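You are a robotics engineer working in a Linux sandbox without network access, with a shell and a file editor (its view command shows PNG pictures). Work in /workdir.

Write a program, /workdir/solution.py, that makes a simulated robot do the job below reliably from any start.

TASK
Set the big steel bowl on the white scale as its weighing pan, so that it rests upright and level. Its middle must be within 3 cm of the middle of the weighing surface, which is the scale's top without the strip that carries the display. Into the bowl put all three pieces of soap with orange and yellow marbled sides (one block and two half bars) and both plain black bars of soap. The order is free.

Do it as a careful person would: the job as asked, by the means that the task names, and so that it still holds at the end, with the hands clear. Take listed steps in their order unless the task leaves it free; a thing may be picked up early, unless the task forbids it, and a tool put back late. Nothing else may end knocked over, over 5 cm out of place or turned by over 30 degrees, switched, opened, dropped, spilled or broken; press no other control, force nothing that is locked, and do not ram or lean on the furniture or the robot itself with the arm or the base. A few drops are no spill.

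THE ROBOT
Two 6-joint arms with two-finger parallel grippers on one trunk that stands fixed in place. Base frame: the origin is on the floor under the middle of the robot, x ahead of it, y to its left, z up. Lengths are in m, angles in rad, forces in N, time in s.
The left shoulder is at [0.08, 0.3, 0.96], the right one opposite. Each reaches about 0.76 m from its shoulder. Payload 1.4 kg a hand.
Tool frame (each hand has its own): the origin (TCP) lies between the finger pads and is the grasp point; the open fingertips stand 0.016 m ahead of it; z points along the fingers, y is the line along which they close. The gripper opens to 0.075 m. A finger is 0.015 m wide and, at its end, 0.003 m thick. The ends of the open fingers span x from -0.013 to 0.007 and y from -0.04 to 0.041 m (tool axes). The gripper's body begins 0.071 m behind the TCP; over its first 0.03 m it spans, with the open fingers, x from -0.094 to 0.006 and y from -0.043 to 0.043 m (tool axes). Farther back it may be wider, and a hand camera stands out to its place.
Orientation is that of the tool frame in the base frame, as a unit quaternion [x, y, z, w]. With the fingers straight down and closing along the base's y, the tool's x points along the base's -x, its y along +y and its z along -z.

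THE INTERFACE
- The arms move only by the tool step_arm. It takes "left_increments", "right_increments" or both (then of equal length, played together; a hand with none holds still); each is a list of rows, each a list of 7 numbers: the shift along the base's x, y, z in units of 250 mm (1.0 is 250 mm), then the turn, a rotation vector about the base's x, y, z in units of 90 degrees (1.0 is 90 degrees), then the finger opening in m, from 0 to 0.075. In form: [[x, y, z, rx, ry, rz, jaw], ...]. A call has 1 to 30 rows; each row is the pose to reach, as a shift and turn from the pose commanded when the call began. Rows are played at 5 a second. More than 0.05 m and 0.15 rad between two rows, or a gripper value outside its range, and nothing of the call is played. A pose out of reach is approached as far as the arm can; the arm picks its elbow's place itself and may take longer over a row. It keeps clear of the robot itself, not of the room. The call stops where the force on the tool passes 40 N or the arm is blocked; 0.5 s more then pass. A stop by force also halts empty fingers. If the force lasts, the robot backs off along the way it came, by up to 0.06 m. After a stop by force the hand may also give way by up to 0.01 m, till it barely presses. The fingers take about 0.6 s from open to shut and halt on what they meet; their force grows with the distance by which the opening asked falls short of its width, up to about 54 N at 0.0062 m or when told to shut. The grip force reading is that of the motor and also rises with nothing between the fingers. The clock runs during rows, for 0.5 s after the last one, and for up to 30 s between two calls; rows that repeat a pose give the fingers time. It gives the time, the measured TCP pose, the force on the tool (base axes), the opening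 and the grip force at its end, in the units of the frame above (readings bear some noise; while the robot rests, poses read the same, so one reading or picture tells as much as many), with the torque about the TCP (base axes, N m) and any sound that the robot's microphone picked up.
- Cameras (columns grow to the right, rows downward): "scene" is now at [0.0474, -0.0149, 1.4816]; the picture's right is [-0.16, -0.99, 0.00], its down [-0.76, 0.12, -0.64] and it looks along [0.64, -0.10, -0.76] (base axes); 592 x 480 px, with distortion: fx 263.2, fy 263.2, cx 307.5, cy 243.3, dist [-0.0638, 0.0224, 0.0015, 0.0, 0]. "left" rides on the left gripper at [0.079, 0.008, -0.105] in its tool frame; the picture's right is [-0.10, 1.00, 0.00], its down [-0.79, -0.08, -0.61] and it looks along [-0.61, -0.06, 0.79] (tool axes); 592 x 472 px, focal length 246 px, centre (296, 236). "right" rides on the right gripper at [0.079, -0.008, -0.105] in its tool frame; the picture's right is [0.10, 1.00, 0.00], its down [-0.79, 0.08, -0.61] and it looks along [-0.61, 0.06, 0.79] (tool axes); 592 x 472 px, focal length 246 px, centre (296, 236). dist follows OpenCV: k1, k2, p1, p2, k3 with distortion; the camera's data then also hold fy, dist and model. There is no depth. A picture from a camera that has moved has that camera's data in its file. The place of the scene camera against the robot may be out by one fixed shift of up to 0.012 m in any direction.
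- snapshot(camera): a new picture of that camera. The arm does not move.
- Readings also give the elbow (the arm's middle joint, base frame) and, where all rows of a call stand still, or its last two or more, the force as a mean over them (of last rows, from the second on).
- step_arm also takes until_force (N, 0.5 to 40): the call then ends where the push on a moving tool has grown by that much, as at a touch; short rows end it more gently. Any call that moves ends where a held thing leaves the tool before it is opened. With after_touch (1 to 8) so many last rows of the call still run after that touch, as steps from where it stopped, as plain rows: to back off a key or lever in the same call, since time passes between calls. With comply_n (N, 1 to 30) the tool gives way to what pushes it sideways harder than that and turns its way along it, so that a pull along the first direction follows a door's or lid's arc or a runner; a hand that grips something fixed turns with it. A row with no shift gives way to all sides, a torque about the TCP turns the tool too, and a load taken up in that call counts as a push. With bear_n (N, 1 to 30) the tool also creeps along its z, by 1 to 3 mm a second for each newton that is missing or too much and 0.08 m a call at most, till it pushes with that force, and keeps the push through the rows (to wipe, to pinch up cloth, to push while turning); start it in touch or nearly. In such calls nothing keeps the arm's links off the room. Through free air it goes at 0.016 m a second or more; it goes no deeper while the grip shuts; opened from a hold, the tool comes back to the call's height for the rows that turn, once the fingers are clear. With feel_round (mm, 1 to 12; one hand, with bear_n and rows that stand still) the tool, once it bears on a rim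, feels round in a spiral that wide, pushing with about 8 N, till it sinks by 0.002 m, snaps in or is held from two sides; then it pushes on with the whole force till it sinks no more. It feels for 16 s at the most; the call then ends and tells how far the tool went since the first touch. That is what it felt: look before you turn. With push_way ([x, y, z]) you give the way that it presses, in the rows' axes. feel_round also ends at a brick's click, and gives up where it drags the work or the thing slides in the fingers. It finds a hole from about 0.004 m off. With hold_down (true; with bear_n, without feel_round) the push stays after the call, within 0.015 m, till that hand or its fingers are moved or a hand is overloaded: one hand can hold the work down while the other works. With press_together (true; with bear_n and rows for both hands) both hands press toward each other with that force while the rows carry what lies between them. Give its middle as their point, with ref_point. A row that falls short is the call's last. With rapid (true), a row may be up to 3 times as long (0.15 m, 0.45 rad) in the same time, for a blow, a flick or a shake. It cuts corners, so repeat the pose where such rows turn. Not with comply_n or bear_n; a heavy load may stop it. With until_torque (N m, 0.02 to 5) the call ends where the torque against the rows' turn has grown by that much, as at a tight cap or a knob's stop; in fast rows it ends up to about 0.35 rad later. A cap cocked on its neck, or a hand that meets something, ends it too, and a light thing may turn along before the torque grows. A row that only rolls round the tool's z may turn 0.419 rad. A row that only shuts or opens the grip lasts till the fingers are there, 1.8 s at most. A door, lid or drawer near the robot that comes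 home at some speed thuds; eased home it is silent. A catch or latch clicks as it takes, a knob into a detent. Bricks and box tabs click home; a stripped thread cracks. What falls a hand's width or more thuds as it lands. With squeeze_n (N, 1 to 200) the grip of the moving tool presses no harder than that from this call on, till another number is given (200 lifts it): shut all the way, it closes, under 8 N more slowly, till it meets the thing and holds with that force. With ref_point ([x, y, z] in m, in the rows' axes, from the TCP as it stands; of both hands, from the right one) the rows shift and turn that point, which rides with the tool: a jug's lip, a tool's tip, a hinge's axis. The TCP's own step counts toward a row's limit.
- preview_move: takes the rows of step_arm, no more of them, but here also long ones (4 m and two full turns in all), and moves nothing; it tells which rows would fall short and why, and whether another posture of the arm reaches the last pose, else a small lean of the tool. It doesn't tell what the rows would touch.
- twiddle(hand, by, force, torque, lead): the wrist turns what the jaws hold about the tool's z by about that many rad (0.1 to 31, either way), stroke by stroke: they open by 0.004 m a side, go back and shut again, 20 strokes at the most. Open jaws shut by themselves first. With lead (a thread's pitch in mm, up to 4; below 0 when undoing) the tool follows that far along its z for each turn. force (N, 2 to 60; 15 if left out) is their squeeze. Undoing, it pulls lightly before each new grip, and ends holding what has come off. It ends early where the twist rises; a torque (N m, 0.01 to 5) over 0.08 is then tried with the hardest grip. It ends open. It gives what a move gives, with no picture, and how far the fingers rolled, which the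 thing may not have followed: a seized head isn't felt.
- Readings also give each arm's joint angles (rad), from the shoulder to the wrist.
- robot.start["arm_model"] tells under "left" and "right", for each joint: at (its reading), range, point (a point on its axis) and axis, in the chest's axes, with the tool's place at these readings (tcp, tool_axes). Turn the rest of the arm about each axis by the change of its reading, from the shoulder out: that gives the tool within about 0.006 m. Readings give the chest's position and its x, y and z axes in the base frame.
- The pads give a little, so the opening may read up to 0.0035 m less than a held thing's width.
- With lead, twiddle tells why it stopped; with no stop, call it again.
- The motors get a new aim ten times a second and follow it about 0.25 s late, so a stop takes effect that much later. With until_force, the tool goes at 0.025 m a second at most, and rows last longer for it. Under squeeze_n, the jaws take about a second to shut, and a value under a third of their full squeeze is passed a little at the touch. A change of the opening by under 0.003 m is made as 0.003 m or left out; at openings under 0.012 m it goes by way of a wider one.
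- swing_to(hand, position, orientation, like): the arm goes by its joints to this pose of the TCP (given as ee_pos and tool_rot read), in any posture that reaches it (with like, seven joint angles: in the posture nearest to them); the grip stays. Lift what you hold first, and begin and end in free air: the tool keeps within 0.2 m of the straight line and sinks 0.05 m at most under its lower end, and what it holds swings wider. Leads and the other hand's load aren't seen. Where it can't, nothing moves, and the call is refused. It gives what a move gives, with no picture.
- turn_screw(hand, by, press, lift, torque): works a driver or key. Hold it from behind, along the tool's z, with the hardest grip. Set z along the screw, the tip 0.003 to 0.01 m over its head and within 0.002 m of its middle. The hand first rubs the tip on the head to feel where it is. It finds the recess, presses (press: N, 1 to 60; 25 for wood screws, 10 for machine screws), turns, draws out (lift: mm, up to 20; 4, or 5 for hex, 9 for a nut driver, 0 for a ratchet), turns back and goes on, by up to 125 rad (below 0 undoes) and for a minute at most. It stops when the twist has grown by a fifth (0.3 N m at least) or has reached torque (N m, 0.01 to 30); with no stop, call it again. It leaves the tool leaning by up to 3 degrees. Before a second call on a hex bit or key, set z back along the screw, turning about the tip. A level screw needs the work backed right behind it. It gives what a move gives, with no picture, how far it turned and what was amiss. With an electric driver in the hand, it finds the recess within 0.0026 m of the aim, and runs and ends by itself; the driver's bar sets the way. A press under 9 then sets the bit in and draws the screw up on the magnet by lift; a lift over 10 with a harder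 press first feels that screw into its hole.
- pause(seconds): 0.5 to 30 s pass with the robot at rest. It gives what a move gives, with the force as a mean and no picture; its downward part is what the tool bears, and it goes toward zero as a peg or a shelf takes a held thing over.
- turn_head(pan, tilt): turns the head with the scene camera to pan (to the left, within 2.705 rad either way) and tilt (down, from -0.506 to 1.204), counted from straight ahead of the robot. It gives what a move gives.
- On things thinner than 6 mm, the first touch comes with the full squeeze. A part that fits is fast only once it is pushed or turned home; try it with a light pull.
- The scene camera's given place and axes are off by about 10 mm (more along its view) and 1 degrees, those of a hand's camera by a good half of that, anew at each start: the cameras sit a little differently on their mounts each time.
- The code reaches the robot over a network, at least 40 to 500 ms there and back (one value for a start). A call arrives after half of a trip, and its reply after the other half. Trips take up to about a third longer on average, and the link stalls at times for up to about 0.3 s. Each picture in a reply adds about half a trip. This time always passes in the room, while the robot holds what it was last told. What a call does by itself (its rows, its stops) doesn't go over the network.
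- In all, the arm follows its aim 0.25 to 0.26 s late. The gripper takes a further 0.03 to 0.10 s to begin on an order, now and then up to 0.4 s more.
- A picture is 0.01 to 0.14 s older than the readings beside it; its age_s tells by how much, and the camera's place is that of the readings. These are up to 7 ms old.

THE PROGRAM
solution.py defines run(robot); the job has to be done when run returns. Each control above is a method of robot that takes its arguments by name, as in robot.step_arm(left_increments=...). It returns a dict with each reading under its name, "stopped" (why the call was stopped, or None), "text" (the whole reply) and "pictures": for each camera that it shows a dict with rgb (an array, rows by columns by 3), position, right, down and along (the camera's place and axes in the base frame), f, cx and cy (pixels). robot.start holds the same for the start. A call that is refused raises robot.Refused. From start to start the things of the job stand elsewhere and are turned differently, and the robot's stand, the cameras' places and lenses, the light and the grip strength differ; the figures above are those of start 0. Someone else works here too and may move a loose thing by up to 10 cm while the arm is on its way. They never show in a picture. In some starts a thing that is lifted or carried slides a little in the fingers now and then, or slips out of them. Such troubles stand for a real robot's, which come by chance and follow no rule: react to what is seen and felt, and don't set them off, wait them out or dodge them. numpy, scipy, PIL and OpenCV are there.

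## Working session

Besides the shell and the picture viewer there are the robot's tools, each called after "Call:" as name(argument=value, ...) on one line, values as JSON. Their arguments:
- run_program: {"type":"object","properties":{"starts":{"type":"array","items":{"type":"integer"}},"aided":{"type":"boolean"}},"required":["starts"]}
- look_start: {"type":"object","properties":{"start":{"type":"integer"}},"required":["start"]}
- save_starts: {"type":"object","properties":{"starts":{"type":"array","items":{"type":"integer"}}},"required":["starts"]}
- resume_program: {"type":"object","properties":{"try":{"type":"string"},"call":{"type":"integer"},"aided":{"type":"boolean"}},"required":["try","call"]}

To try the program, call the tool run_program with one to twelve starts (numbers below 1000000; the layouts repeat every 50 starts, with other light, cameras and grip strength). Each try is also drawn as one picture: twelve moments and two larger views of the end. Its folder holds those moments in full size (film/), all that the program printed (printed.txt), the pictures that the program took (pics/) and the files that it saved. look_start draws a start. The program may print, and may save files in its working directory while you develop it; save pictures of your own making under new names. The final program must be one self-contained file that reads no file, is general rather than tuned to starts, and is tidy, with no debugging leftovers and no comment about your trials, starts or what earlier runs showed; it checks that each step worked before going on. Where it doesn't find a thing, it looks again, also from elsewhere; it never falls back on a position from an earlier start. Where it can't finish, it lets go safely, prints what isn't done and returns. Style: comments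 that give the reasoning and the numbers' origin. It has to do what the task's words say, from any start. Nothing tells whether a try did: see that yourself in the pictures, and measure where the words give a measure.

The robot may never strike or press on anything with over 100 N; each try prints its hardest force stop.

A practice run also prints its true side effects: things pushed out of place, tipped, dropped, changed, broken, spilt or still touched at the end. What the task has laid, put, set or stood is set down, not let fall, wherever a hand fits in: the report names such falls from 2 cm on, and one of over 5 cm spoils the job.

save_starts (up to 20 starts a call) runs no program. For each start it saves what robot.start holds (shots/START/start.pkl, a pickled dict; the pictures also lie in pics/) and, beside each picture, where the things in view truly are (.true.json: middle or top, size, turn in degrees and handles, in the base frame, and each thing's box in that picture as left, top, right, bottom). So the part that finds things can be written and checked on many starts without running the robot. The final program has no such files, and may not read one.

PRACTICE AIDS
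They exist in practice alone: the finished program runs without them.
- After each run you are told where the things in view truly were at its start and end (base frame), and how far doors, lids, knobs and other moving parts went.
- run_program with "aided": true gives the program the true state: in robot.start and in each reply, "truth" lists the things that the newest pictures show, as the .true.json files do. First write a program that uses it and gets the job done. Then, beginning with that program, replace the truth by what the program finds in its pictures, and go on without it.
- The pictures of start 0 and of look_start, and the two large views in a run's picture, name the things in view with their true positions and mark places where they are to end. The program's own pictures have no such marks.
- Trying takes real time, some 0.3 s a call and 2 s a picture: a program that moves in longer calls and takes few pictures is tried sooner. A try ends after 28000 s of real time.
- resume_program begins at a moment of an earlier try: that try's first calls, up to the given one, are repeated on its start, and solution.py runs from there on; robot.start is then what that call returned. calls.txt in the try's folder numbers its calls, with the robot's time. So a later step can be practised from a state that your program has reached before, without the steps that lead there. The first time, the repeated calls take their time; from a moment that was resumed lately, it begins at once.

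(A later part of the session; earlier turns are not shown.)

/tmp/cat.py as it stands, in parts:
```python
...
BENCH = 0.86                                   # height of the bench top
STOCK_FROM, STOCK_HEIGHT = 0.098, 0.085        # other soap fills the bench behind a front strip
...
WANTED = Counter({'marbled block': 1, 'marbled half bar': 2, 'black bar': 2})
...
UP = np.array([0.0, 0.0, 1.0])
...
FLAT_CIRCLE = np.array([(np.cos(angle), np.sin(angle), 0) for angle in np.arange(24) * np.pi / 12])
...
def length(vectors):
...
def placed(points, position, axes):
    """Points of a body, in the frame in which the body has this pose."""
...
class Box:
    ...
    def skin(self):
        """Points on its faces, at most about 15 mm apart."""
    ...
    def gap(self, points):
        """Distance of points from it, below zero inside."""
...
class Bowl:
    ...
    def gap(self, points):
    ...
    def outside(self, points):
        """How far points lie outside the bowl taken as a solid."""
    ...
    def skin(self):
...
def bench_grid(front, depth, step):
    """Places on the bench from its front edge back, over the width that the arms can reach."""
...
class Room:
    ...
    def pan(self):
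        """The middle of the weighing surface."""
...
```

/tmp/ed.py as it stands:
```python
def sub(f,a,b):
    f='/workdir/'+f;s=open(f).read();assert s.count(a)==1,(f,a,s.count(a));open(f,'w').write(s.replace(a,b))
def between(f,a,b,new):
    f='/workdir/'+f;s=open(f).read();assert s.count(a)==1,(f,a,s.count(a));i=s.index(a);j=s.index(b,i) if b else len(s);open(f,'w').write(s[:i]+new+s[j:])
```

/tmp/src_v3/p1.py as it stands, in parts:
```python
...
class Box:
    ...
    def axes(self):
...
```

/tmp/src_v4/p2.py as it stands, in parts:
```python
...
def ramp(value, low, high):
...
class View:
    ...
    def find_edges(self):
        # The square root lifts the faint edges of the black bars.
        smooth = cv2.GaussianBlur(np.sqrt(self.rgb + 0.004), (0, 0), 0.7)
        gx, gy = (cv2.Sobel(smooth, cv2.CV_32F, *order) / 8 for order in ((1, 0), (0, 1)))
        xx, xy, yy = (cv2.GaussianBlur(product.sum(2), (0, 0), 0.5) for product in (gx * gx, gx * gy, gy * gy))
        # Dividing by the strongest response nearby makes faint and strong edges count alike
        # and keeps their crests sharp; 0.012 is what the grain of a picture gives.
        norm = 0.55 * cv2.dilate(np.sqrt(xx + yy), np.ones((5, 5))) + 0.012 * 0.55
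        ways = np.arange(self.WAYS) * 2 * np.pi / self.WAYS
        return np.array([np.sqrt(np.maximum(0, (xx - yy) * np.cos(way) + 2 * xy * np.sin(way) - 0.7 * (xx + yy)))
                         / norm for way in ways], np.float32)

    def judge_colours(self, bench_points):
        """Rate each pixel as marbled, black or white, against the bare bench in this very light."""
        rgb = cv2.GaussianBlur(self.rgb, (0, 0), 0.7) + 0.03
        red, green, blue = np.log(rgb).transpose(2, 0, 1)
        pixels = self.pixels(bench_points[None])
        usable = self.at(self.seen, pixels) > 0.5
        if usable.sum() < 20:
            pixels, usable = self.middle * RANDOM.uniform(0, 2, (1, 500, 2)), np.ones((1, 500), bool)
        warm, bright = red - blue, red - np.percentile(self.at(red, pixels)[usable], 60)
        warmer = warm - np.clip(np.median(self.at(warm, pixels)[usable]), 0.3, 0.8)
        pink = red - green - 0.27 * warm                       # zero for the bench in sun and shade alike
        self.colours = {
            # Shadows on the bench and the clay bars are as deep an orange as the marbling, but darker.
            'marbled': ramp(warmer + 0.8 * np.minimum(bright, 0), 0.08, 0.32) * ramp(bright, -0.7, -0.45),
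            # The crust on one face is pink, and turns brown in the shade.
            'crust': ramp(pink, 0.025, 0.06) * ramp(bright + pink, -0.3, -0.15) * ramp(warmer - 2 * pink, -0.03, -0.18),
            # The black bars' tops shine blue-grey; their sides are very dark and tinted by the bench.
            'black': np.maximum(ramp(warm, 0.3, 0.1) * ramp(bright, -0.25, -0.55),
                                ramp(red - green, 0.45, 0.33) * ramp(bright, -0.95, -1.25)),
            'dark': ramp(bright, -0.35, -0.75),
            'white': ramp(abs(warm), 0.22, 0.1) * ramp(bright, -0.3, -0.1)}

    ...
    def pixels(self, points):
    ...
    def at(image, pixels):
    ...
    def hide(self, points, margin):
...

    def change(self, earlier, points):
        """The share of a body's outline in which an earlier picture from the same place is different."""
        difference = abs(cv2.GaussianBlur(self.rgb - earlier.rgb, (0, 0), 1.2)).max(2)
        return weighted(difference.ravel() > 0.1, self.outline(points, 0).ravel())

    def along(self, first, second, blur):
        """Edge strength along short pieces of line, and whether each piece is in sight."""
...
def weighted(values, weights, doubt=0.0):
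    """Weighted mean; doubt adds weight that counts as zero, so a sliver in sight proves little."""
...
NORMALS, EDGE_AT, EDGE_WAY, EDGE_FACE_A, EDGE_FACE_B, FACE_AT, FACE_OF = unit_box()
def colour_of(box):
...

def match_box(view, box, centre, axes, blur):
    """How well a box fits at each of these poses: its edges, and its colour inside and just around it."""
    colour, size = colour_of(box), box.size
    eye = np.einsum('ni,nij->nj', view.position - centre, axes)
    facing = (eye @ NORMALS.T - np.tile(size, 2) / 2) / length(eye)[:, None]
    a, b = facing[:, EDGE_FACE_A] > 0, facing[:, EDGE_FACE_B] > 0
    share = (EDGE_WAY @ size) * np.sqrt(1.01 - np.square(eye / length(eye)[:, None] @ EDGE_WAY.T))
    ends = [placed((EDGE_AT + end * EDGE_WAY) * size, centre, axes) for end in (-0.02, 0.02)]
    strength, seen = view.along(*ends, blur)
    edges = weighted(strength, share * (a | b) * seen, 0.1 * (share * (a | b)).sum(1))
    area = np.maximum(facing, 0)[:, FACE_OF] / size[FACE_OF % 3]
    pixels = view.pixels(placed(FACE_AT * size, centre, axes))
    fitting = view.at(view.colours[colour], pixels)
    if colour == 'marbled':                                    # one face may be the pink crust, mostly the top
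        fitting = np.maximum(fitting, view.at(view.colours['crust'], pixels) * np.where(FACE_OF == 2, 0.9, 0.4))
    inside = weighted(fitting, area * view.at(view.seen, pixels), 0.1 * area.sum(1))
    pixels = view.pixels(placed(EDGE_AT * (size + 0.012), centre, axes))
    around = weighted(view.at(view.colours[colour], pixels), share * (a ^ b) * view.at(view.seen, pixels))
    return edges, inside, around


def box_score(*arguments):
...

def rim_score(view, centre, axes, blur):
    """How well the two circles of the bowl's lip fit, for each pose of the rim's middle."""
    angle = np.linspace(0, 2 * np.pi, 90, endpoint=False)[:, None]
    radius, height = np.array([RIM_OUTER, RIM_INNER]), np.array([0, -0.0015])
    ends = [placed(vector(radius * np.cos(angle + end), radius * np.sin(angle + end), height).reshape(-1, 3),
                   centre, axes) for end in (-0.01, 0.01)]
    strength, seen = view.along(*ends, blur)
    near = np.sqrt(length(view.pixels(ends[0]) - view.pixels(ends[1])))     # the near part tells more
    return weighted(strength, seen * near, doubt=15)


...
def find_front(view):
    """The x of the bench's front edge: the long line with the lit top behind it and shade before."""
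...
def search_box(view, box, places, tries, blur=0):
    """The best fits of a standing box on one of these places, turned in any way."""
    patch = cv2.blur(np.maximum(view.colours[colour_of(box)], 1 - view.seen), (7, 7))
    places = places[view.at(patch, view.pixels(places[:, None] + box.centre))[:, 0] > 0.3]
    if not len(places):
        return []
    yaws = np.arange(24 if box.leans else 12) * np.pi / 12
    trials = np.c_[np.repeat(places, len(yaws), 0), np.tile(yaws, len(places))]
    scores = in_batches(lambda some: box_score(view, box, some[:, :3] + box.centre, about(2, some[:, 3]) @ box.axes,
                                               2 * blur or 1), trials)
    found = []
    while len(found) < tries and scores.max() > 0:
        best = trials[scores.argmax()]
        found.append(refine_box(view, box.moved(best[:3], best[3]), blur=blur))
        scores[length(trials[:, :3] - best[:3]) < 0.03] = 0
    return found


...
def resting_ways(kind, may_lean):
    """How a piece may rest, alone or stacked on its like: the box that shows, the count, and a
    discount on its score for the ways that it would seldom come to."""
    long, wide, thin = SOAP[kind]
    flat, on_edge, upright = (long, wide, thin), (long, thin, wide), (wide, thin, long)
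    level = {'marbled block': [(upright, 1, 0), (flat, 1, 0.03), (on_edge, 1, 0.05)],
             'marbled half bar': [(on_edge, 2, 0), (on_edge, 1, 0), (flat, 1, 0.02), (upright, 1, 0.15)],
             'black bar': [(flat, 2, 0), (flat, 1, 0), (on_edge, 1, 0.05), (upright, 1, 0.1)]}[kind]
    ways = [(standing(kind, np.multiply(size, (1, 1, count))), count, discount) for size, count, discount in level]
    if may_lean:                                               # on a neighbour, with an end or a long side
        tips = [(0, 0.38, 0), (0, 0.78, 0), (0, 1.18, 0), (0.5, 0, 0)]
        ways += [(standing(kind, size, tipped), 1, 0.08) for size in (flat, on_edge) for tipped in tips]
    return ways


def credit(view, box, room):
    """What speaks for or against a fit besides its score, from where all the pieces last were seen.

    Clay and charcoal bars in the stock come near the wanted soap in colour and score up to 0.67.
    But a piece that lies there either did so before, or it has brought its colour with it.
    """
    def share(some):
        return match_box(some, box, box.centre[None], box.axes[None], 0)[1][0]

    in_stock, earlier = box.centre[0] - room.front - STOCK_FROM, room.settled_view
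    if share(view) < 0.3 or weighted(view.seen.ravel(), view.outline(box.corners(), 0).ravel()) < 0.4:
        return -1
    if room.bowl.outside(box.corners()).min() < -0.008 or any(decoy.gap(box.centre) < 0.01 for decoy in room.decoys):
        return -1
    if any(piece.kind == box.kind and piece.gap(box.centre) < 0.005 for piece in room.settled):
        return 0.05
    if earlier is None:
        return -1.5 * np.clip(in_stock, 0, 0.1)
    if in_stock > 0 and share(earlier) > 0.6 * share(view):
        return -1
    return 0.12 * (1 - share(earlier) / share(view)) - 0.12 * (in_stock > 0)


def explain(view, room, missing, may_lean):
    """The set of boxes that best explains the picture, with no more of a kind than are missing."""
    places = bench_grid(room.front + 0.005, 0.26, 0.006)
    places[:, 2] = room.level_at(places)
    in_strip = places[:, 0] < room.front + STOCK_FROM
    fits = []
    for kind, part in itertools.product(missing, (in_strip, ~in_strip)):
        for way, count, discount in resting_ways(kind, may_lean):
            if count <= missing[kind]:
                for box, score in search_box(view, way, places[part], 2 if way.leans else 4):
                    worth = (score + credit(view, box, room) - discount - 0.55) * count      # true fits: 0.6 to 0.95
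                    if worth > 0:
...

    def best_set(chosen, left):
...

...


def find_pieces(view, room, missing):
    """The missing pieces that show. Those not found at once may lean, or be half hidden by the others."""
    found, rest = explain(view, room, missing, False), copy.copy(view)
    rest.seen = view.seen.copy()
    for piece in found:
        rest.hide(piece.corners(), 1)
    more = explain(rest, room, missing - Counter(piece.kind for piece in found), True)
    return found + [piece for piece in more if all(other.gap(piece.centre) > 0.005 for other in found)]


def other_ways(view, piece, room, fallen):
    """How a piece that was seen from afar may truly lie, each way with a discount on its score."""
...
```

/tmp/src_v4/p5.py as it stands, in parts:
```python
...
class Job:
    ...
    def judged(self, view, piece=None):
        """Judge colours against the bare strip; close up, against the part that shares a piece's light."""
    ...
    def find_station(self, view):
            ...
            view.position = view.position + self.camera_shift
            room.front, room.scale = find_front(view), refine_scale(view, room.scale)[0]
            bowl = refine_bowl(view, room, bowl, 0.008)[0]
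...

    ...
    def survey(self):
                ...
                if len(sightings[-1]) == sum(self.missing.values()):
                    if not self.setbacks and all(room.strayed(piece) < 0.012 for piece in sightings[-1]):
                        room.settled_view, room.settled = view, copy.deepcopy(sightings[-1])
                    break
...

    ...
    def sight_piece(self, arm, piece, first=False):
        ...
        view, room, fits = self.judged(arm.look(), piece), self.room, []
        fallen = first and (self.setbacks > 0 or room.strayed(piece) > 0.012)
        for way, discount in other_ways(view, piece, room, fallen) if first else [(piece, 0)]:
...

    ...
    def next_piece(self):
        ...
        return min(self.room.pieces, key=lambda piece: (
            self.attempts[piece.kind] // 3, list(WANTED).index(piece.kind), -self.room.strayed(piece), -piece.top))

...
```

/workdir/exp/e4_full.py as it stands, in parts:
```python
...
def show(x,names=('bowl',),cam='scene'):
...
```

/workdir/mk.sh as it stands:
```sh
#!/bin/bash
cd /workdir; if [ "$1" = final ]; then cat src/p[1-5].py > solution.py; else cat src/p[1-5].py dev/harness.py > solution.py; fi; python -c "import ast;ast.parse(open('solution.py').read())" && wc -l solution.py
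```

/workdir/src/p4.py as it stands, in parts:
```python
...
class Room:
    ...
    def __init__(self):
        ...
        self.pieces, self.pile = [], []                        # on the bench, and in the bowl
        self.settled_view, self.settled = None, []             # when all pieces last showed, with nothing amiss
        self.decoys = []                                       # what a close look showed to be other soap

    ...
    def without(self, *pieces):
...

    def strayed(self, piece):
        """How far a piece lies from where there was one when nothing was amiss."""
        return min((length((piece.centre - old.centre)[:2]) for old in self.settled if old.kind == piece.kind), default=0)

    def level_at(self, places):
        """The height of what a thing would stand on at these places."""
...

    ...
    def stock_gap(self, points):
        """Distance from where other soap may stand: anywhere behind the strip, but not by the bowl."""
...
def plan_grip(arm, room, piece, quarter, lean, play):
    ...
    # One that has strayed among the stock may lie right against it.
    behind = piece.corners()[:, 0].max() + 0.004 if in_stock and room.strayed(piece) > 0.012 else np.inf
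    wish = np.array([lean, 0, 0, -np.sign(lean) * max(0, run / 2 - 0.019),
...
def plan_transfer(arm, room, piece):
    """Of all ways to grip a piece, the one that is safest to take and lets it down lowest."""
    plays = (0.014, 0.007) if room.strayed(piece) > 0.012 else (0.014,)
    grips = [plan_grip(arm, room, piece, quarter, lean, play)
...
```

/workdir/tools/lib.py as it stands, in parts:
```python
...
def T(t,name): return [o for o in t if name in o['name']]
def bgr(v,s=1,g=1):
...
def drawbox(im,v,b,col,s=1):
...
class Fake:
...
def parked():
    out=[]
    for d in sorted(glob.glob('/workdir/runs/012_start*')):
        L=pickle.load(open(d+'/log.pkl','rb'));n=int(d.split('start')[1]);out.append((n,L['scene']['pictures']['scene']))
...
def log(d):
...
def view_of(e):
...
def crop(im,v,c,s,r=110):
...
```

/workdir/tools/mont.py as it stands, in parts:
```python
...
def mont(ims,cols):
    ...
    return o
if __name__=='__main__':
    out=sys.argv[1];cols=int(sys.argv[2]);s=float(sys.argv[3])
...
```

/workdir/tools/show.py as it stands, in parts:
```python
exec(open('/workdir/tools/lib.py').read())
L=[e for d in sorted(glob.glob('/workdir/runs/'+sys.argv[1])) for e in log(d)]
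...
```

View /workdir/view/a.png

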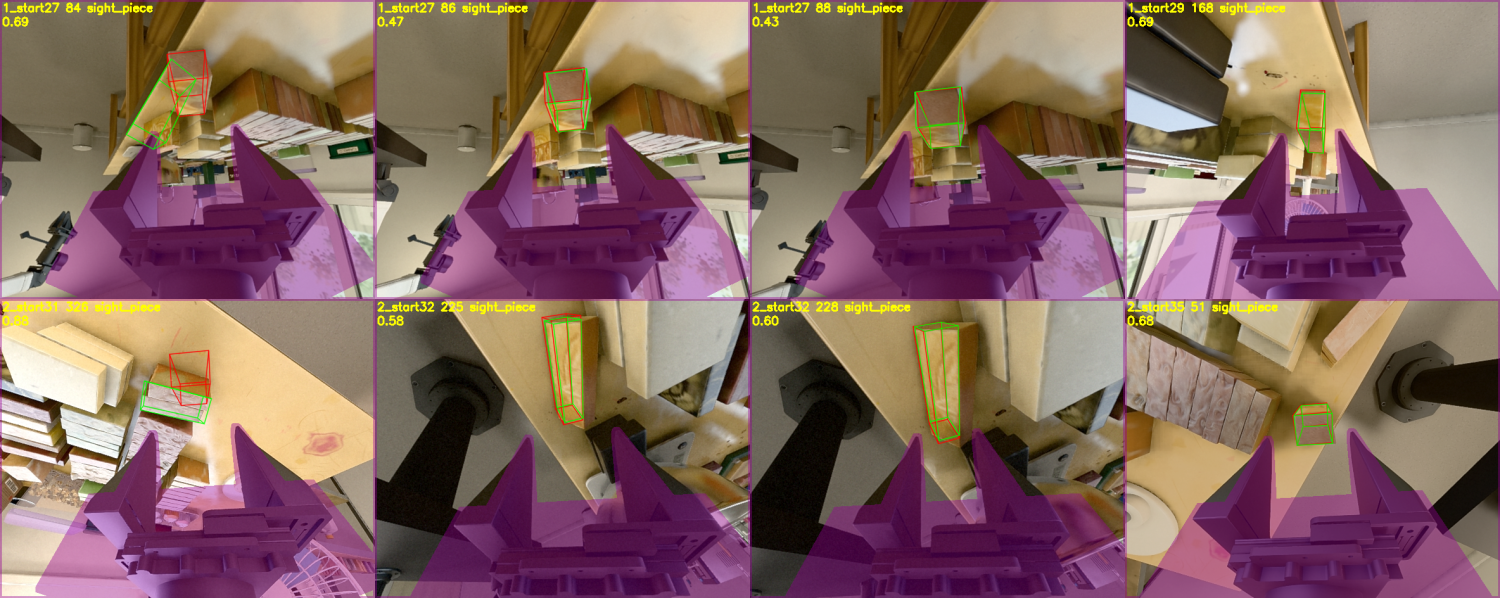

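```bash
cd /workdir; cat > /tmp/e1.py <<'EOF'
exec(open('/tmp/ed.py').read())
sub('src/p2.py','''    if colour == 'marbled':                                    # one face may be the pink crust, mostly the top
        fitting = np.maximum(fitting, view.at(view.colours['crust'], pixels) * np.where(FACE_OF == 2, 0.9, 0.4))
''','''    if colour == 'marbled':                                    # the pink crust: the block's end, a half bar's narrow side
        crusted = FACE_OF % 3 == np.argsort(size)[2 if box.kind == 'marbled block' else 1]
        fitting = np.maximum(fitting, view.at(view.colours['crust'], pixels) * np.where(crusted, 0.9, 0.2))
''')
sub('src/p5.py','room.front, room.scale = find_front(view), refine_scale','room.front, room.scale = find_front(view) or room.front, refine_scale')
sub('src/p2.py','decoy.gap(box.centre) < 0.01 for','decoy.gap(box.centre) < 0.02 for')
EOF
python /tmp/e1.py
cat > tools/strays.py <<'EOF'
# usage: strays.py RUNGLOB...  : replays the head's search on every survey in which a piece had strayed
exec(open('/workdir/tools/lib.py').read())
from multiprocessing import Pool
def kind(o): return 'black bar' if 'tar' in o['name'] else 'marbled half bar' if 'half' in o['name'] else 'marbled block'
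def cases(d):
    out=[];ref=None;last=None
    for e in log(d):
        if e['what']!='survey' or 'label' in e or not e['truth']:continue
        r=e['room'];t=e['truth'];pan=T(t,'pan')
        if pan:off=(r.pan-pan[0]['top'])*[1,1,0]
        th=[(kind(o),np.array(o['centre'])+off,o) for o in T(t,'marbled')+T(t,'tar soap')]
        th=[x for x in th if r.bowl.outside(x[1])>0 and x[1][2]>.8]
        if ref is None:home=th
        stray=[x for x in th if min(length(x[1]-h[1]) for h in home if h[0]==x[0])>.012] if all(any(h[0]==x[0] for h in home) for x in th) else []
        miss=WANTED-Counter(p.kind for p in r.pile)
        if not stray and len(th)==sum(miss.values()):ref=e
        elif ref is not None:
            key=[(x[0],tuple(np.round(x[1]*200))) for x in stray]
            if key!=last:out.append((ref,e,th,stray,miss))
            last=key
    return out
def one(d):
    job=Job(Fake(0));res=[]
    for ref,e,th,stray,miss in cases(d):
        job.room=ref['room'];v0=job.judged(view_of(ref));v0.hide(ref['room'].bowl.skin(),2)
        r=job.room=e['room'];r.settled_view,r.settled,r.decoys=v0,ref['room'].pieces,[]
        v=job.judged(view_of(e));v.hide(r.bowl.skin(),2);t=time.time();F=find_pieces(v,r,miss);t=time.time()-t
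        err=[min([length(f.centre-x[1]) for f in F if f.kind==x[0]],default=9) for x in th]
        false=[f for f in F if min([length(f.centre-x[1]) for x in th if f.kind==x[0]],default=9)>.04]
        bad=max(err,default=0)>.015 or false
        txt='%s %d %.0fs '%(d[-11:],e['call'],t)+' '.join('%s%s t%d e%d'%(x[0][-8:-4],np.round((x[1]-r.pan*[1,1,0])*1000).astype(int).tolist(),x[2]['tilt'],min(999,q*1000)) for x,q in zip(th,err) if q>.015 or any(x is s for s in stray))+''.join(' FALSE %s%s'%(f.kind[-8:-4],np.round((f.centre-r.pan*[1,1,0])*1000).astype(int).tolist()) for f in false)
        im=None
        if bad:
            im=bgr(v,4)
            for f in F:drawbox(im,v,f,(255,0,0),4)
            for x in stray:cv2.circle(im,tuple((v.pixels(x[1])*4+2).astype(int).tolist()),4,(0,255,0),-1)
            im=crop(im,v,(stray[0][1] if stray else r.pan+[-.05,.3,0]),4,46).copy();cv2.putText(im,'%s %d'%(d[-11:],e['call']),(3,16),0,.5,(0,255,255),2)
        res.append((txt,im))
    return res
if __name__=='__main__':
    cv2.setNumThreads(1)
    with Pool(2) as p:R=sum(p.map(one,[d for g in sys.argv[1:] for d in sorted(glob.glob('/workdir/runs/'+g))],1),[])
    for t,im in R:print('BAD' if im is not None else 'ok ',t.replace(', ',','))
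    ims=[im for _,im in R if im is not None]
    if ims:cv2.imwrite('/workdir/view/a.png',mont(ims[:12],4))
EOF
OMP_NUM_THREADS=1 OPENBLAS_NUM_THREADS=1 python tools/strays.py '01[89]_*' '02[012]_*'
```

```text
ok  018_start17 184 5s half[-53,374,879] t0 e10
ok  018_start34 180 5s half[-102,230,879] t0 e2
BAD 018_start34 214 5s half[-102,231,879] t0 e7 lack[-36,207,892] t24 e19 lack[-26,141,873] t0 e15
BAD 018_start34 306 3s lack[-36,207,892] t24 e22
BAD 018_start34 339 3s lack[-48,218,889] t22 e21
BAD 018_start34 374 3s lack[-49,222,888] t20 e15
ok  018_start34 406 3s lack[-61,241,875] t1 e2
BAD 019_start10 67 23s  FALSE ed b[-26,433,906]
BAD 019_start10 157 21s half[-80,353,879] t0 e0 FALSE ed b[-26,432,906]
BAD 019_start10 209 19s  FALSE ed b[-26,431,906]
BAD 019_start10 240 19s lack[-30,216,890] t19 e4 FALSE ed b[-21,456,904]
BAD 019_start10 365 4s  FALSE ed b[-21,455,904]
ok  019_start11 110 33s half[-99,309,872] t91 e7
BAD 019_start11 138 33s half[-94,316,872] t91 e117 half[-67,289,879] t0 e129 FALSE half[-22,460,904] FALSE half[-32,412,899]
BAD 019_start11 191 29s half[-89,340,872] t91 e141 FALSE half[-21,460,904]
ok  019_start11 217 19s half[-67,234,872] t90 e9
ok  019_start11 271 14s 
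BAD 019_start34 85 22s ed b[-66,382,897] t65 e15
BAD 019_start34 192 5s ed b[-68,384,880] t90 e27
BAD /019_start8 114 16s half[-33,255,871] t90 e53
BAD /019_start8 137 16s half[-24,260,871] t90 e57
BAD 020_start14 194 3s lack[-29,167,900] t0 e3 lack[-26,141,873] t0 e25
ok  020_start16 200 4s half[-46,276,879] t0 e2
BAD 021_start26 170 4s half[-68,195,906] t90 e46 FALSE half[-40,206,871]
ok  021_start27 81 7s ed b[-79,435,879] t90 e2
BAD 022_start31 96 18s  FALSE ed b[-16,458,906]
ok  022_start32 217 5s half[-47,271,882] t33 e8
ok  022_start32 237 4s half[-48,273,871] t90 e2
ok  022_start33 214 3s lack[-28,220,905] t87 e4
```

View /workdir/view/a.png

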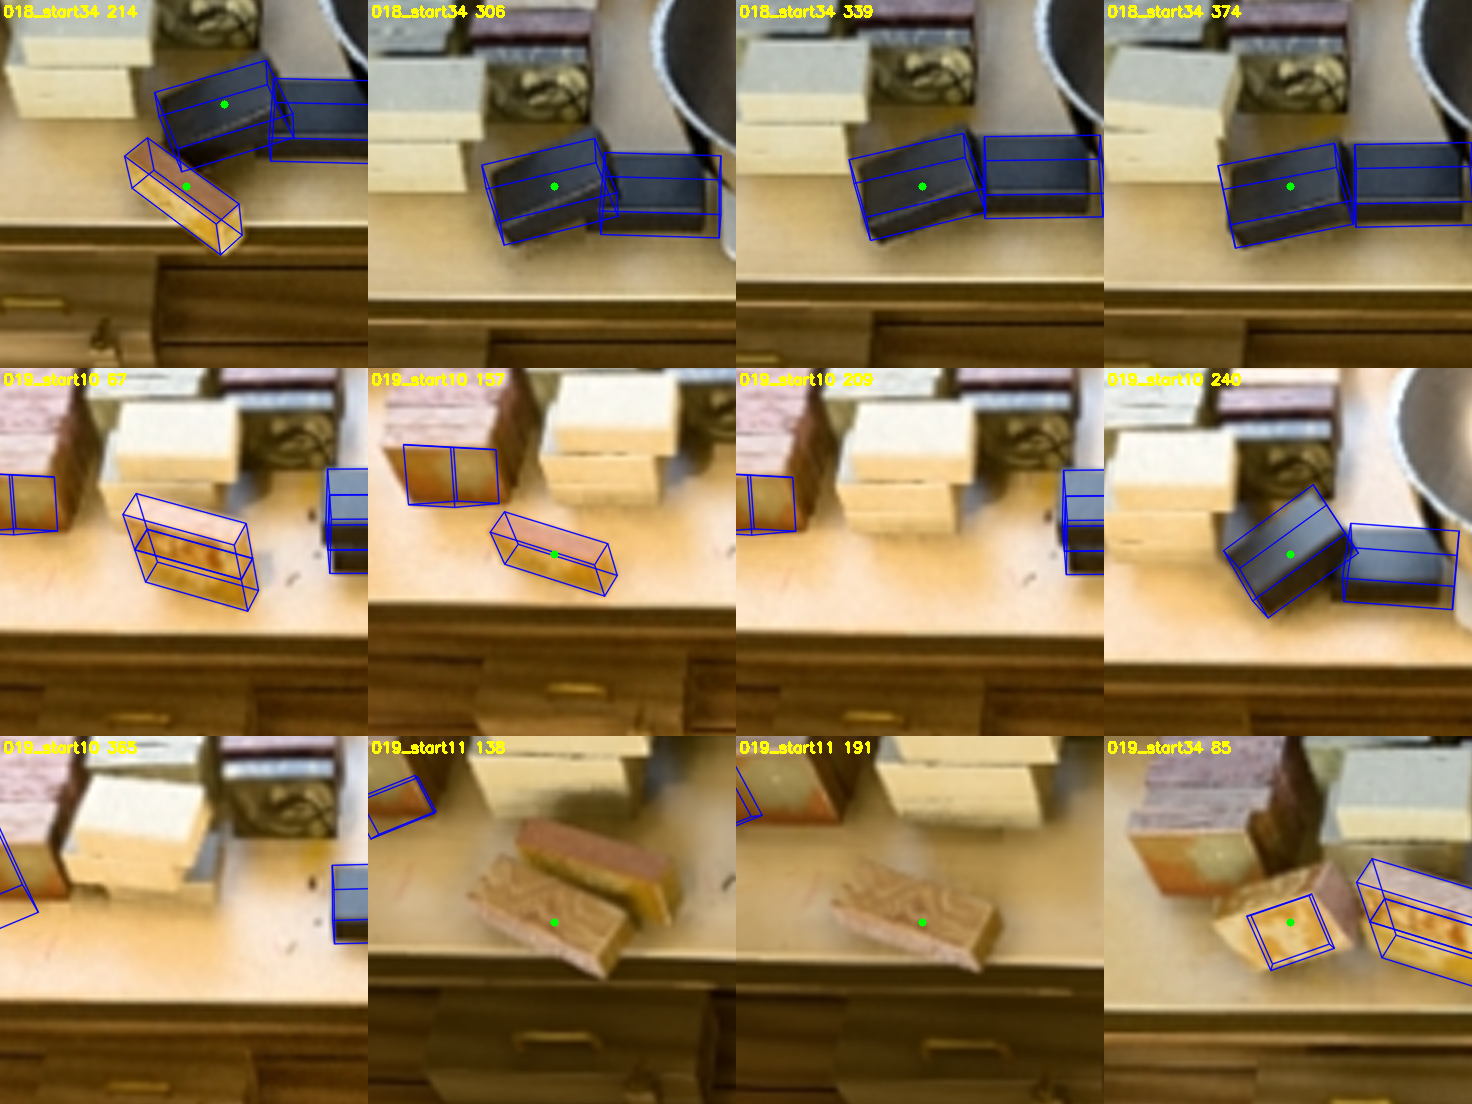

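```bash
cd /workdir; cat > /tmp/b4.py <<'EOF'
exec(open('/workdir/tools/lib.py').read())
job=Job(Fake(0));ims=[]
for a in sys.argv[1:]:
    run,calls=a.split(':');L=log('/workdir/runs/'+run)
    for c in calls.split(','):
        e=[e for e in L if e['call']==int(c) and e['what']=='survey'][0];r=job.room=e['room'];v=job.judged(view_of(e))
        c0=r.pan+[-.06,.33,0];im=bgr(v,3);m=np.dstack([v.colours['black'],v.colours['marbled'],v.colours['crust']]);m=cv2.resize((m*255).astype(np.uint8),None,fx=3,fy=3)
        ims+=[crop(im,v,c0,3,50),crop(m,v,c0,3,50)]
cv2.imwrite('/workdir/view/a.png',mont(ims,4))
EOF
python /tmp/b4.py 019_start11:110,138,191,217 019_start8:114 021_start26:170
```

```text
(no output)
```

View /workdir/view/a.png

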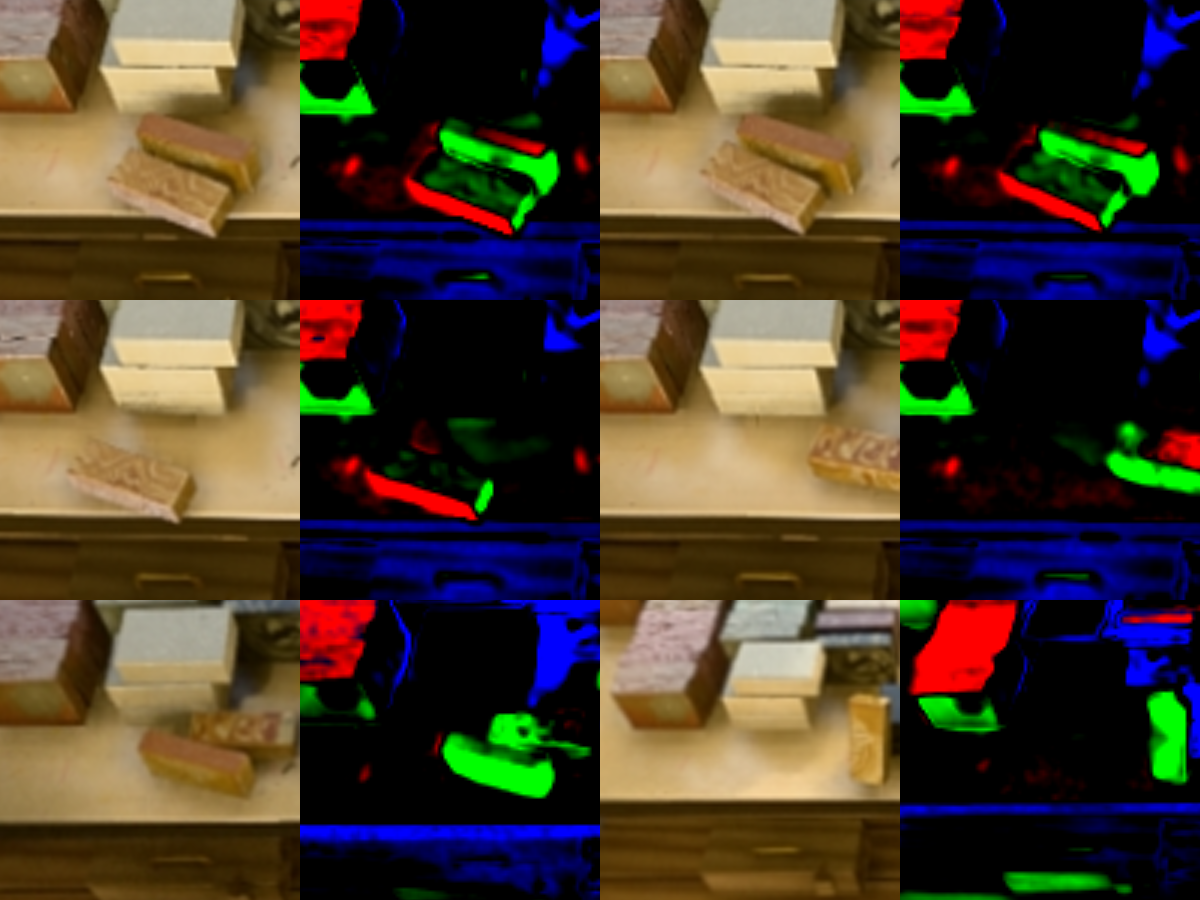

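```bash
cd /workdir; cat > /tmp/b5.py <<'EOF'
exec(open('/workdir/tools/lib.py').read())
job=Job(Fake(0))
for a in sys.argv[1:]:
    run,calls=a.split(':');L=log('/workdir/runs/'+run)
    for c in calls.split(','):
        e=[e for e in L if e['call']==int(c) and e['what']=='survey'][0];r=job.room=e['room'];v=job.judged(view_of(e))
        off=(r.pan-T(e['truth'],'pan')[0]['top'])*[1,1,0] if T(e['truth'],'pan') else (r.bowl.foot-T(e['truth'],'bowl')[0]['centre'])*[1,1,0]
        rgb=cv2.GaussianBlur(v.rgb,(0,0),.7)+.03;R,G,B=np.log(rgb).transpose(2,0,1);warm=R-B;pink=R-G-.27*warm
        tex=np.sqrt(cv2.GaussianBlur((G-cv2.medianBlur(G,5))**2,(0,0),1.5))
        g=bench_grid(r.front+.02,.06,.02);px=v.pixels(g[None]);ok=v.at(v.seen,px)>.5
        f=lambda px,ok=None:np.array([np.median(v.at(m,px) if ok is None else v.at(m,px)[ok]) for m in(R,warm,pink,tex)])
        glob_=f(px,ok)
        for o in T(e['truth'],'marbled'):
            c0=np.array(o['centre'])+off
            if r.bowl.outside(c0)<0 or c0[2]<.8:continue
            top=c0+UP*((c0[2]-BENCH) if o['tilt']>45 else .0185 if 'half' in o['name'] else .044)
            loc=g[np.argsort(length(g-c0))[6:40]]
            print(run,c,o['name'][-8:],o['tilt'],'top',f(v.pixels((top+.006*FLAT_CIRCLE)[None]))-glob_*[1,1,0,0],'near',f(v.pixels(loc[None]))-glob_*[1,1,0,0],'bench',glob_)
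EOF
python /tmp/b5.py 019_start11:110,191,217 019_start8:114,137 021_start27:81 022_start32:237 019_start34:192
```

```text
019_start11 110 half bar 91 top [-0.146  0.246  0.065  0.041] near [-0.09   0.043  0.025  0.013] bench [-0.252  0.592  0.01   0.006]
019_start11 110 half bar 0 top [-0.232  0.279  0.137  0.015] near [-0.076 -0.085  0.026  0.017] bench [-0.252  0.592  0.01   0.006]
019_start11 191 half bar 91 top [-0.151  0.192  0.068  0.052] near [-0.021 -0.     0.023  0.009] bench [-0.251  0.591  0.01   0.005]
019_start11 217 half bar 90 top [-0.141  0.079  0.094  0.047] near [-0.11   0.048  0.018  0.011] bench [-0.251  0.592  0.009  0.005]
019_start8 114 half bar 90 top [-0.324  0.42   0.031  0.045] near [-0.152  0.022  0.004  0.008] bench [-0.304  0.609  0.005  0.004]
019_start8 114 half bar 0 top [-0.254  0.392  0.132  0.017] near [-0.104 -0.004  0.011  0.008] bench [-0.304  0.609  0.005  0.004]
019_start8 137 half bar 90 top [-0.341  0.496  0.031  0.05 ] near [-0.109  0.008  0.009  0.008] bench [-0.301  0.608  0.006  0.004]
019_start8 137 half bar 0 top [-0.27   0.382  0.132  0.027] near [-0.085 -0.013  0.01   0.008] bench [-0.301  0.608  0.006  0.004]
021_start27 81 half bar 0 top [ 0.179 -0.288  0.105  0.011] near [-0.094 -0.034  0.048  0.011] bench [-0.184  0.704  0.036  0.005]
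021_start27 81 half bar 0 top [-0.112  0.807  0.007  0.035] near [-0.094 -0.034  0.048  0.011] bench [-0.184  0.704  0.036  0.005]
021_start27 81 soap bar 90 top [0.014 0.166 0.041 0.04 ] near [-0.047  0.077  0.042  0.014] bench [-0.184  0.704  0.036  0.005]
022_start32 237 half bar 90 top [ 0.005  0.277 -0.028  0.024] near [-0.01  -0.098  0.009  0.007] bench [-0.224  0.515  0.     0.005]
019_start34 192 soap bar 90 top [-0.039  0.045  0.022  0.037] near [-0.023  0.03   0.015  0.016] bench [-0.215  0.442 -0.001  0.006]
```

```bash
cd /workdir; cat > /tmp/e1.py <<'EOF'
exec(open('/tmp/ed.py').read())
between('src/p2.py',"        pink = red - green","            # The black bars' tops","""        pink = red - green - 0.27 * warm                       # the same for the bench in sun and shade
        pink -= np.clip(np.median(self.at(pink, pixels)[usable]), 0, 0.03)
        swirls = np.sqrt(cv2.GaussianBlur(np.square(green - cv2.medianBlur(green, 5)), (0, 0), 1.5))
        self.colours = {
            # Shadows on the bench and the clay bars are as deep an orange as the marbling, but darker.
            # A marbled face that looks up is as pale as the bench, but has swirls: 0.04 against 0.01.
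            'marbled': np.maximum(ramp(warmer + 0.8 * np.minimum(bright, 0), 0.08, 0.32),
                                  ramp(swirls, 0.02, 0.035) * ramp(warmer, -0.05, 0.1)) * ramp(bright, -0.7, -0.45),
            # The crust on one face is pink, and turns brown in the shade.
            'crust': ramp(pink, 0.025, 0.06) * ramp(bright + pink, -0.3, -0.15) * ramp(warmer - 4 * pink, -0.03, -0.18),
""")
s=open('/workdir/tools/strays.py').read()
s=s.replace("        if not stray and len(th)==sum(miss.values()):ref=e\n","        if not stray and len(th)==sum(miss.values()):\n            if NOMINAL and th and (ref is None or len(r.pile) in(0,2,4)):out.append((ref,e,th,stray,miss))\n            ref=e\n        elif NOMINAL:pass\n")
s=s.replace("def kind(o)","import os;NOMINAL=os.environ.get('NOMINAL')\ndef kind(o)")
s=s.replace("""        job.room=ref['room'];v0=job.judged(view_of(ref));v0.hide(ref['room'].bowl.skin(),2)
        r=job.room=e['room'];r.settled_view,r.settled,r.decoys=v0,ref['room'].pieces,[]""","""        v0=None
        if ref:job.room=ref['room'];v0=job.judged(view_of(ref));v0.hide(ref['room'].bowl.skin(),2)
        r=job.room=e['room'];r.settled_view,r.settled,r.decoys=v0,ref['room'].pieces if ref else [],[]""")
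s=s.replace("res.append((txt,im))","res.append((txt,im));ERR=[(x[0],q,max([box_score(v,f,f.centre[None],f.axes[None],0)[0] for f in F if f.kind==x[0]],default=0)) for x,q in zip(th,err)];res[-1]+=(ERR,)")
s=s.replace("    for t,im in R:print(","    for k in WANTED:print(k,'err/score',np.percentile([(1000*min(x[1],1),x[2]) for r in R for x in r[2] if x[0]==k] or [(0,0)],[0,10,50,90,100],axis=0).T.round(2).tolist())\n    R=[r[:2] for r in R if not NOMINAL or r[1] is not None]\n    for t,im in R:print(")
open('/workdir/tools/strays.py','w').write(s)
EOF
export OMP_NUM_THREADS=1 OPENBLAS_NUM_THREADS=1; cp src/p2.py /tmp/p2_before.py; python /tmp/e1.py; cp src/p2.py /tmp/p2_after.py; cp /tmp/p2_before.py src/p2.py; NOMINAL=1 python tools/strays.py '02[012]_*'; cp /tmp/p2_after.py src/p2.py;  NOMINAL=1 python tools/strays.py '02[012]_*'
```

```text
marbled block err/score [[1.73, 2.78, 4.15, 8.44, 9.06], [0.62, 0.72, 0.81, 0.88, 0.92]]
marbled half bar err/score [[0.55, 0.86, 1.83, 2.9, 4.11], [0.65, 0.69, 0.73, 0.78, 0.82]]
black bar err/score [[0.86, 2.62, 4.25, 6.44, 8.5], [0.55, 0.6, 0.68, 1.02, 1.11]]
marbled block err/score [[1.84, 2.61, 4.26, 7.23, 8.94], [0.63, 0.69, 0.77, 0.82, 0.91]]
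marbled half bar err/score [[0.51, 0.76, 1.74, 2.98, 3.96], [0.59, 0.68, 0.73, 0.8, 0.84]]
black bar err/score [[0.86, 2.55, 4.25, 6.44, 8.53], [0.55, 0.6, 0.68, 1.02, 1.11]]
```

```bash
cd /workdir; export OMP_NUM_THREADS=1 OPENBLAS_NUM_THREADS=1; python tools/strays.py '01[89]_*' '02[012]_*'
```

```text
marbled block err/score [[2.33, 7.52, 28.25, 64.71, 73.83], [0.55, 0.55, 0.57, 0.6, 0.6]]
marbled half bar err/score [[0.73, 1.47, 5.99, 44.48, 212.32], [0.57, 0.58, 0.65, 0.71, 0.75]]
black bar err/score [[1.65, 2.39, 4.95, 14.32, 25.2], [0.56, 0.61, 0.7, 0.9, 1.05]]
ok  018_start17 184 4s half[-53,374,879] t0 e10
ok  018_start34 180 5s half[-102,230,879] t0 e2
BAD 018_start34 214 5s half[-102,231,879] t0 e212 lack[-36,207,892] t24 e19 lack[-26,141,873] t0 e15 FALSE half[-69,441,871]
BAD 018_start34 306 3s lack[-36,207,892] t24 e22
BAD 018_start34 339 3s lack[-48,218,889] t22 e21
BAD 018_start34 374 3s lack[-49,222,888] t20 e15
ok  018_start34 406 3s lack[-61,241,875] t1 e2
BAD 019_start10 67 8s  FALSE ed b[-98,28,881]
BAD 019_start10 157 7s half[-80,353,879] t0 e24 FALSE ed b[-98,25,881]
BAD 019_start10 209 5s  FALSE ed b[-98,30,881]
BAD 019_start10 240 17s lack[-30,216,890] t19 e4 FALSE ed b[-98,32,881]
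BAD 019_start10 365 4s  FALSE ed b[-98,30,881]
ok  019_start11 110 19s half[-99,309,872] t91 e5
ok  019_start11 138 18s half[-94,316,872] t91 e5
ok  019_start11 191 18s half[-89,340,872] t91 e5
BAD 019_start11 217 19s half[-67,234,872] t90 e10 FALSE ed b[-103,42,885]
ok  019_start11 271 16s 
BAD 019_start34 85 21s ed b[-66,382,897] t65 e73 FALSE ed b[-44,452,906]
BAD 019_start34 192 5s ed b[-68,384,880] t90 e28
BAD /019_start8 114 5s half[-33,255,871] t90 e53 FALSE half[-101,22,871]
BAD /019_start8 137 5s half[-24,260,871] t90 e57 FALSE half[-101,20,871]
BAD 020_start14 194 3s lack[-29,167,900] t0 e2 lack[-26,141,873] t0 e25
ok  020_start16 200 4s half[-46,276,879] t0 e2
BAD 021_start26 170 5s half[-68,195,906] t90 e35
ok  021_start27 81 7s ed b[-79,435,879] t90 e2
BAD 022_start31 96 19s  FALSE ed b[-100,-29,885]
ok  022_start32 217 5s half[-47,271,882] t33 e13
ok  022_start32 237 5s half[-48,273,871] t90 e3
ok  022_start33 214 3s lack[-28,220,905] t87 e4
```

```bash
cd /workdir; cat > /tmp/e1.py <<'EOF'
exec(open('/tmp/ed.py').read())
between('src/p2.py',"            # A marbled face that looks up","            # The crust on one face","""            'marbled': ramp(warmer + 0.8 * np.minimum(bright, 0), 0.08, 0.32) * ramp(bright, -0.7, -0.45),
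            # A marbled face that looks up is as pale as the bench, but has swirls: 0.04 against 0.01.
            'swirled': ramp(swirls, 0.018, 0.033) * ramp(warmer, -0.05, 0.1) * ramp(bright, -0.55, -0.35),
""")
sub('src/p2.py','''    def change(self''','''    def without(self, boxes):
        rest = copy.copy(self)
        rest.seen = self.seen.copy()
        for box in boxes:
            rest.hide(box.corners(), 1)
        return rest

    def change(self''')
between('src/p2.py','def match_box','def rim_score','''def face_colours(view, box, centre, axes):
    """For points on the faces of a box at each of these poses: how well the colour fits there, and
    what share of the box's picture the point stands for (none if it is hidden)."""
    eye = np.einsum('ni,nij->nj', view.position - centre, axes)
    area = np.maximum(eye @ NORMALS.T - np.tile(box.size, 2) / 2, 1e-9)[:, FACE_OF] / box.size[FACE_OF % 3]
    pixels = view.pixels(placed(FACE_AT * box.size, centre, axes))
    fitting = view.at(view.colours[colour_of(box)], pixels)
    if colour_of(box) == 'marbled':                            # the crust is the block's end, a half bar's narrow side
        crusted = FACE_OF % 3 == np.argsort(box.size)[2 if box.kind == 'marbled block' else 1]
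        fitting = np.max([fitting, view.at(view.colours['crust'], pixels) * np.where(crusted, 0.9, 0.2),
                          view.at(view.colours['swirled'], pixels) * 0.8 * (~crusted & (FACE_OF == 2))], 0)
    return fitting, area / area.sum(1, keepdims=True) * view.at(view.seen, pixels)


def box_score(view, box, centre, axes, blur):
    """How well a box fits at each of these poses: its edges, and its colour inside but not just around it."""
    eye = np.einsum('ni,nij->nj', view.position - centre, axes)
    facing = eye @ NORMALS.T > np.tile(box.size, 2) / 2
    a, b = facing[:, EDGE_FACE_A], facing[:, EDGE_FACE_B]
    share = (EDGE_WAY @ box.size) * np.sqrt(1.01 - np.square(eye / length(eye)[:, None] @ EDGE_WAY.T))
    ends = [placed((EDGE_AT + end * EDGE_WAY) * box.size, centre, axes) for end in (-0.02, 0.02)]
    strength, seen = view.along(*ends, blur)
    edges = weighted(strength, share * (a | b) * seen, 0.1 * (share * (a | b)).sum(1))
    pixels = view.pixels(placed(EDGE_AT * (box.size + 0.012), centre, axes))
    around = weighted(view.at(view.colours[colour_of(box)], pixels), share * (a ^ b) * view.at(view.seen, pixels))
    return edges + 0.5 * (weighted(*face_colours(view, box, centre, axes), 0.1) - around)


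''')
sub('src/p2.py','''    patch = cv2.blur(np.maximum(view.colours[colour_of(box)], 1 - view.seen), (7, 7))
''','''    names = ('marbled', 'swirled') if colour_of(box) == 'marbled' else (colour_of(box),)
    patch = cv2.blur(np.max([view.colours[name] for name in names] + [1 - view.seen], 0), (7, 7))
''')
between('src/p2.py','def credit','def explain','''def credit(view, box, room):
    """What speaks for or against a fit besides its score, from where all the pieces last were seen.

    Clay and charcoal bars in the stock come near the wanted soap in colour and score up to 0.67.
    But a piece either lies where one did before, or it has brought its colour with it.
    """
    pose, corners = (box.centre[None], box.axes[None]), box.corners()
    now, shown = face_colours(view, box, *pose)
    if shown.sum() < 0.4 or weighted(now, shown, 0.1)[0] < 0.3:
        return -1
    if room.bowl.outside(corners).min() < -0.008 or any(decoy.gap(box.centre) < 0.02 for decoy in room.decoys):
        return -1
    if any(piece.kind == box.kind and piece.gap(box.centre) < 0.005 for piece in room.settled):
        return 0.05
    if room.background is None:
        return -1.5 * np.clip(box.centre[0] - room.front - STOCK_FROM, 0, 0.1)
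    before, bare = face_colours(room.background, box, *pose)
    brought = ((now - 2 * before) * np.minimum(shown, bare)).sum()
    return brought * (0.15 if brought > 0 else 0.6) - 0.1 * ramp(room.stock_gap(corners).min(), -0.005, -0.02)


''')
between('src/p2.py','def find_pieces','def other_ways','''def find_pieces(view, room, missing):
    """The missing pieces that show. Those not in their old places may lean, or be half hidden by the others."""
    found = [piece for piece in explain(view, room, missing, False) if not room.strayed(piece)]
    more = explain(view.without(found), room, missing - Counter(piece.kind for piece in found), True)
    return found + [piece for piece in more if all(other.gap(piece.centre) > 0.005 for other in found)]


''')
between('src/p4.py','    def strayed','    def level_at','''    def strayed(self, piece):
        """Whether a piece lies away from where there was one when nothing was amiss."""
        return min((length(piece.centre - old.centre) for old in self.settled if old.kind == piece.kind), default=0) > 0.012

''')
sub('src/p4.py',"self.settled_view, self.settled = None, []             # when all pieces last showed, with nothing amiss","self.settled, self.background = [], None               # the pieces when nothing was amiss, and the view round them")
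sub('src/p4.py',"in_stock and room.strayed(piece) > 0.012","in_stock and room.strayed(piece)")
sub('src/p4.py',"if room.strayed(piece) > 0.012 else","if room.strayed(piece) else")
sub('src/p5.py',"""all(room.strayed(piece) < 0.012 for piece in sightings[-1]):
                        room.settled_view, room.settled = view, copy.deepcopy(sightings[-1])""","""not any(map(room.strayed, sightings[-1])):
                        room.settled, room.background = copy.deepcopy(sightings[-1]), view.without(sightings[-1])""")
sub('src/p5.py',"room.strayed(piece) > 0.012)","room.strayed(piece))")
sub('src/p5.py',"-self.room.strayed(piece), -piece.top","not self.room.strayed(piece), -piece.top")
for f in('dev/harness.py','tools/lib.py','tools/strays.py'):
    s=open('/workdir/'+f).read().replace('settled_view','background');open('/workdir/'+f,'w').write(s)
sub('tools/strays.py',"v0.hide(ref['room'].bowl.skin(),2)","v0.hide(ref['room'].bowl.skin(),2);v0=v0.without(ref['room'].pieces)")
EOF
export OMP_NUM_THREADS=1 OPENBLAS_NUM_THREADS=1; python /tmp/e1.py; python tools/strays.py '01[89]_*' '02[012]_*'
```

```text
marbled block err/score [[2.35, 4.93, 15.25, 37.28, 42.79], [0.63, 0.63, 0.64, 0.65, 0.65]]
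marbled half bar err/score [[0.74, 1.19, 6.07, 10.63, 53.47], [0.6, 0.61, 0.71, 0.75, 0.79]]
black bar err/score [[1.5, 2.28, 4.51, 12.85, 90.02], [0.57, 0.61, 0.7, 0.9, 1.05]]
ok  018_start17 184 19s half[-53,374,879] t0 e10
ok  018_start34 180 18s half[-102,230,879] t0 e2
BAD 018_start34 214 30s half[-102,231,879] t0 e8 lack[-36,207,892] t24 e19 lack[-26,141,873] t0 e15
ok  018_start34 306 16s lack[-36,207,892] t24 e3
ok  018_start34 339 15s lack[-48,218,889] t22 e2
ok  018_start34 374 16s lack[-49,222,888] t20 e7
ok  018_start34 406 16s lack[-61,241,875] t1 e2
ok  019_start10 67 24s 
ok  019_start10 157 36s half[-80,353,879] t0 e0
ok  019_start10 209 19s 
BAD 019_start10 240 29s lack[-30,216,890] t19 e90
ok  019_start10 365 17s 
ok  019_start11 110 31s half[-99,309,872] t91 e6
ok  019_start11 138 32s half[-94,316,872] t91 e6
ok  019_start11 191 29s half[-89,340,872] t91 e6
ok  019_start11 217 31s half[-67,234,872] t90 e10
ok  019_start11 271 15s 
BAD 019_start34 85 22s ed b[-66,382,897] t65 e15
BAD 019_start34 192 17s ed b[-68,384,880] t90 e42 FALSE ed b[-103,361,885]
BAD /019_start8 114 16s half[-33,255,871] t90 e53 FALSE half[-110,36,879]
ok  /019_start8 137 16s half[-24,260,871] t90 e14
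BAD 020_start14 194 14s lack[-29,167,900] t0 e2 lack[-26,141,873] t0 e25
ok  020_start16 200 16s half[-46,276,879] t0 e2
ok  021_start26 170 16s half[-68,195,906] t90 e4
ok  021_start27 81 20s ed b[-79,435,879] t90 e2
ok  022_start31 96 18s 
ok  022_start32 217 16s half[-47,271,882] t33 e9
ok  022_start32 237 16s half[-48,273,871] t90 e3
ok  022_start33 214 15s lack[-28,220,905] t87 e4
```

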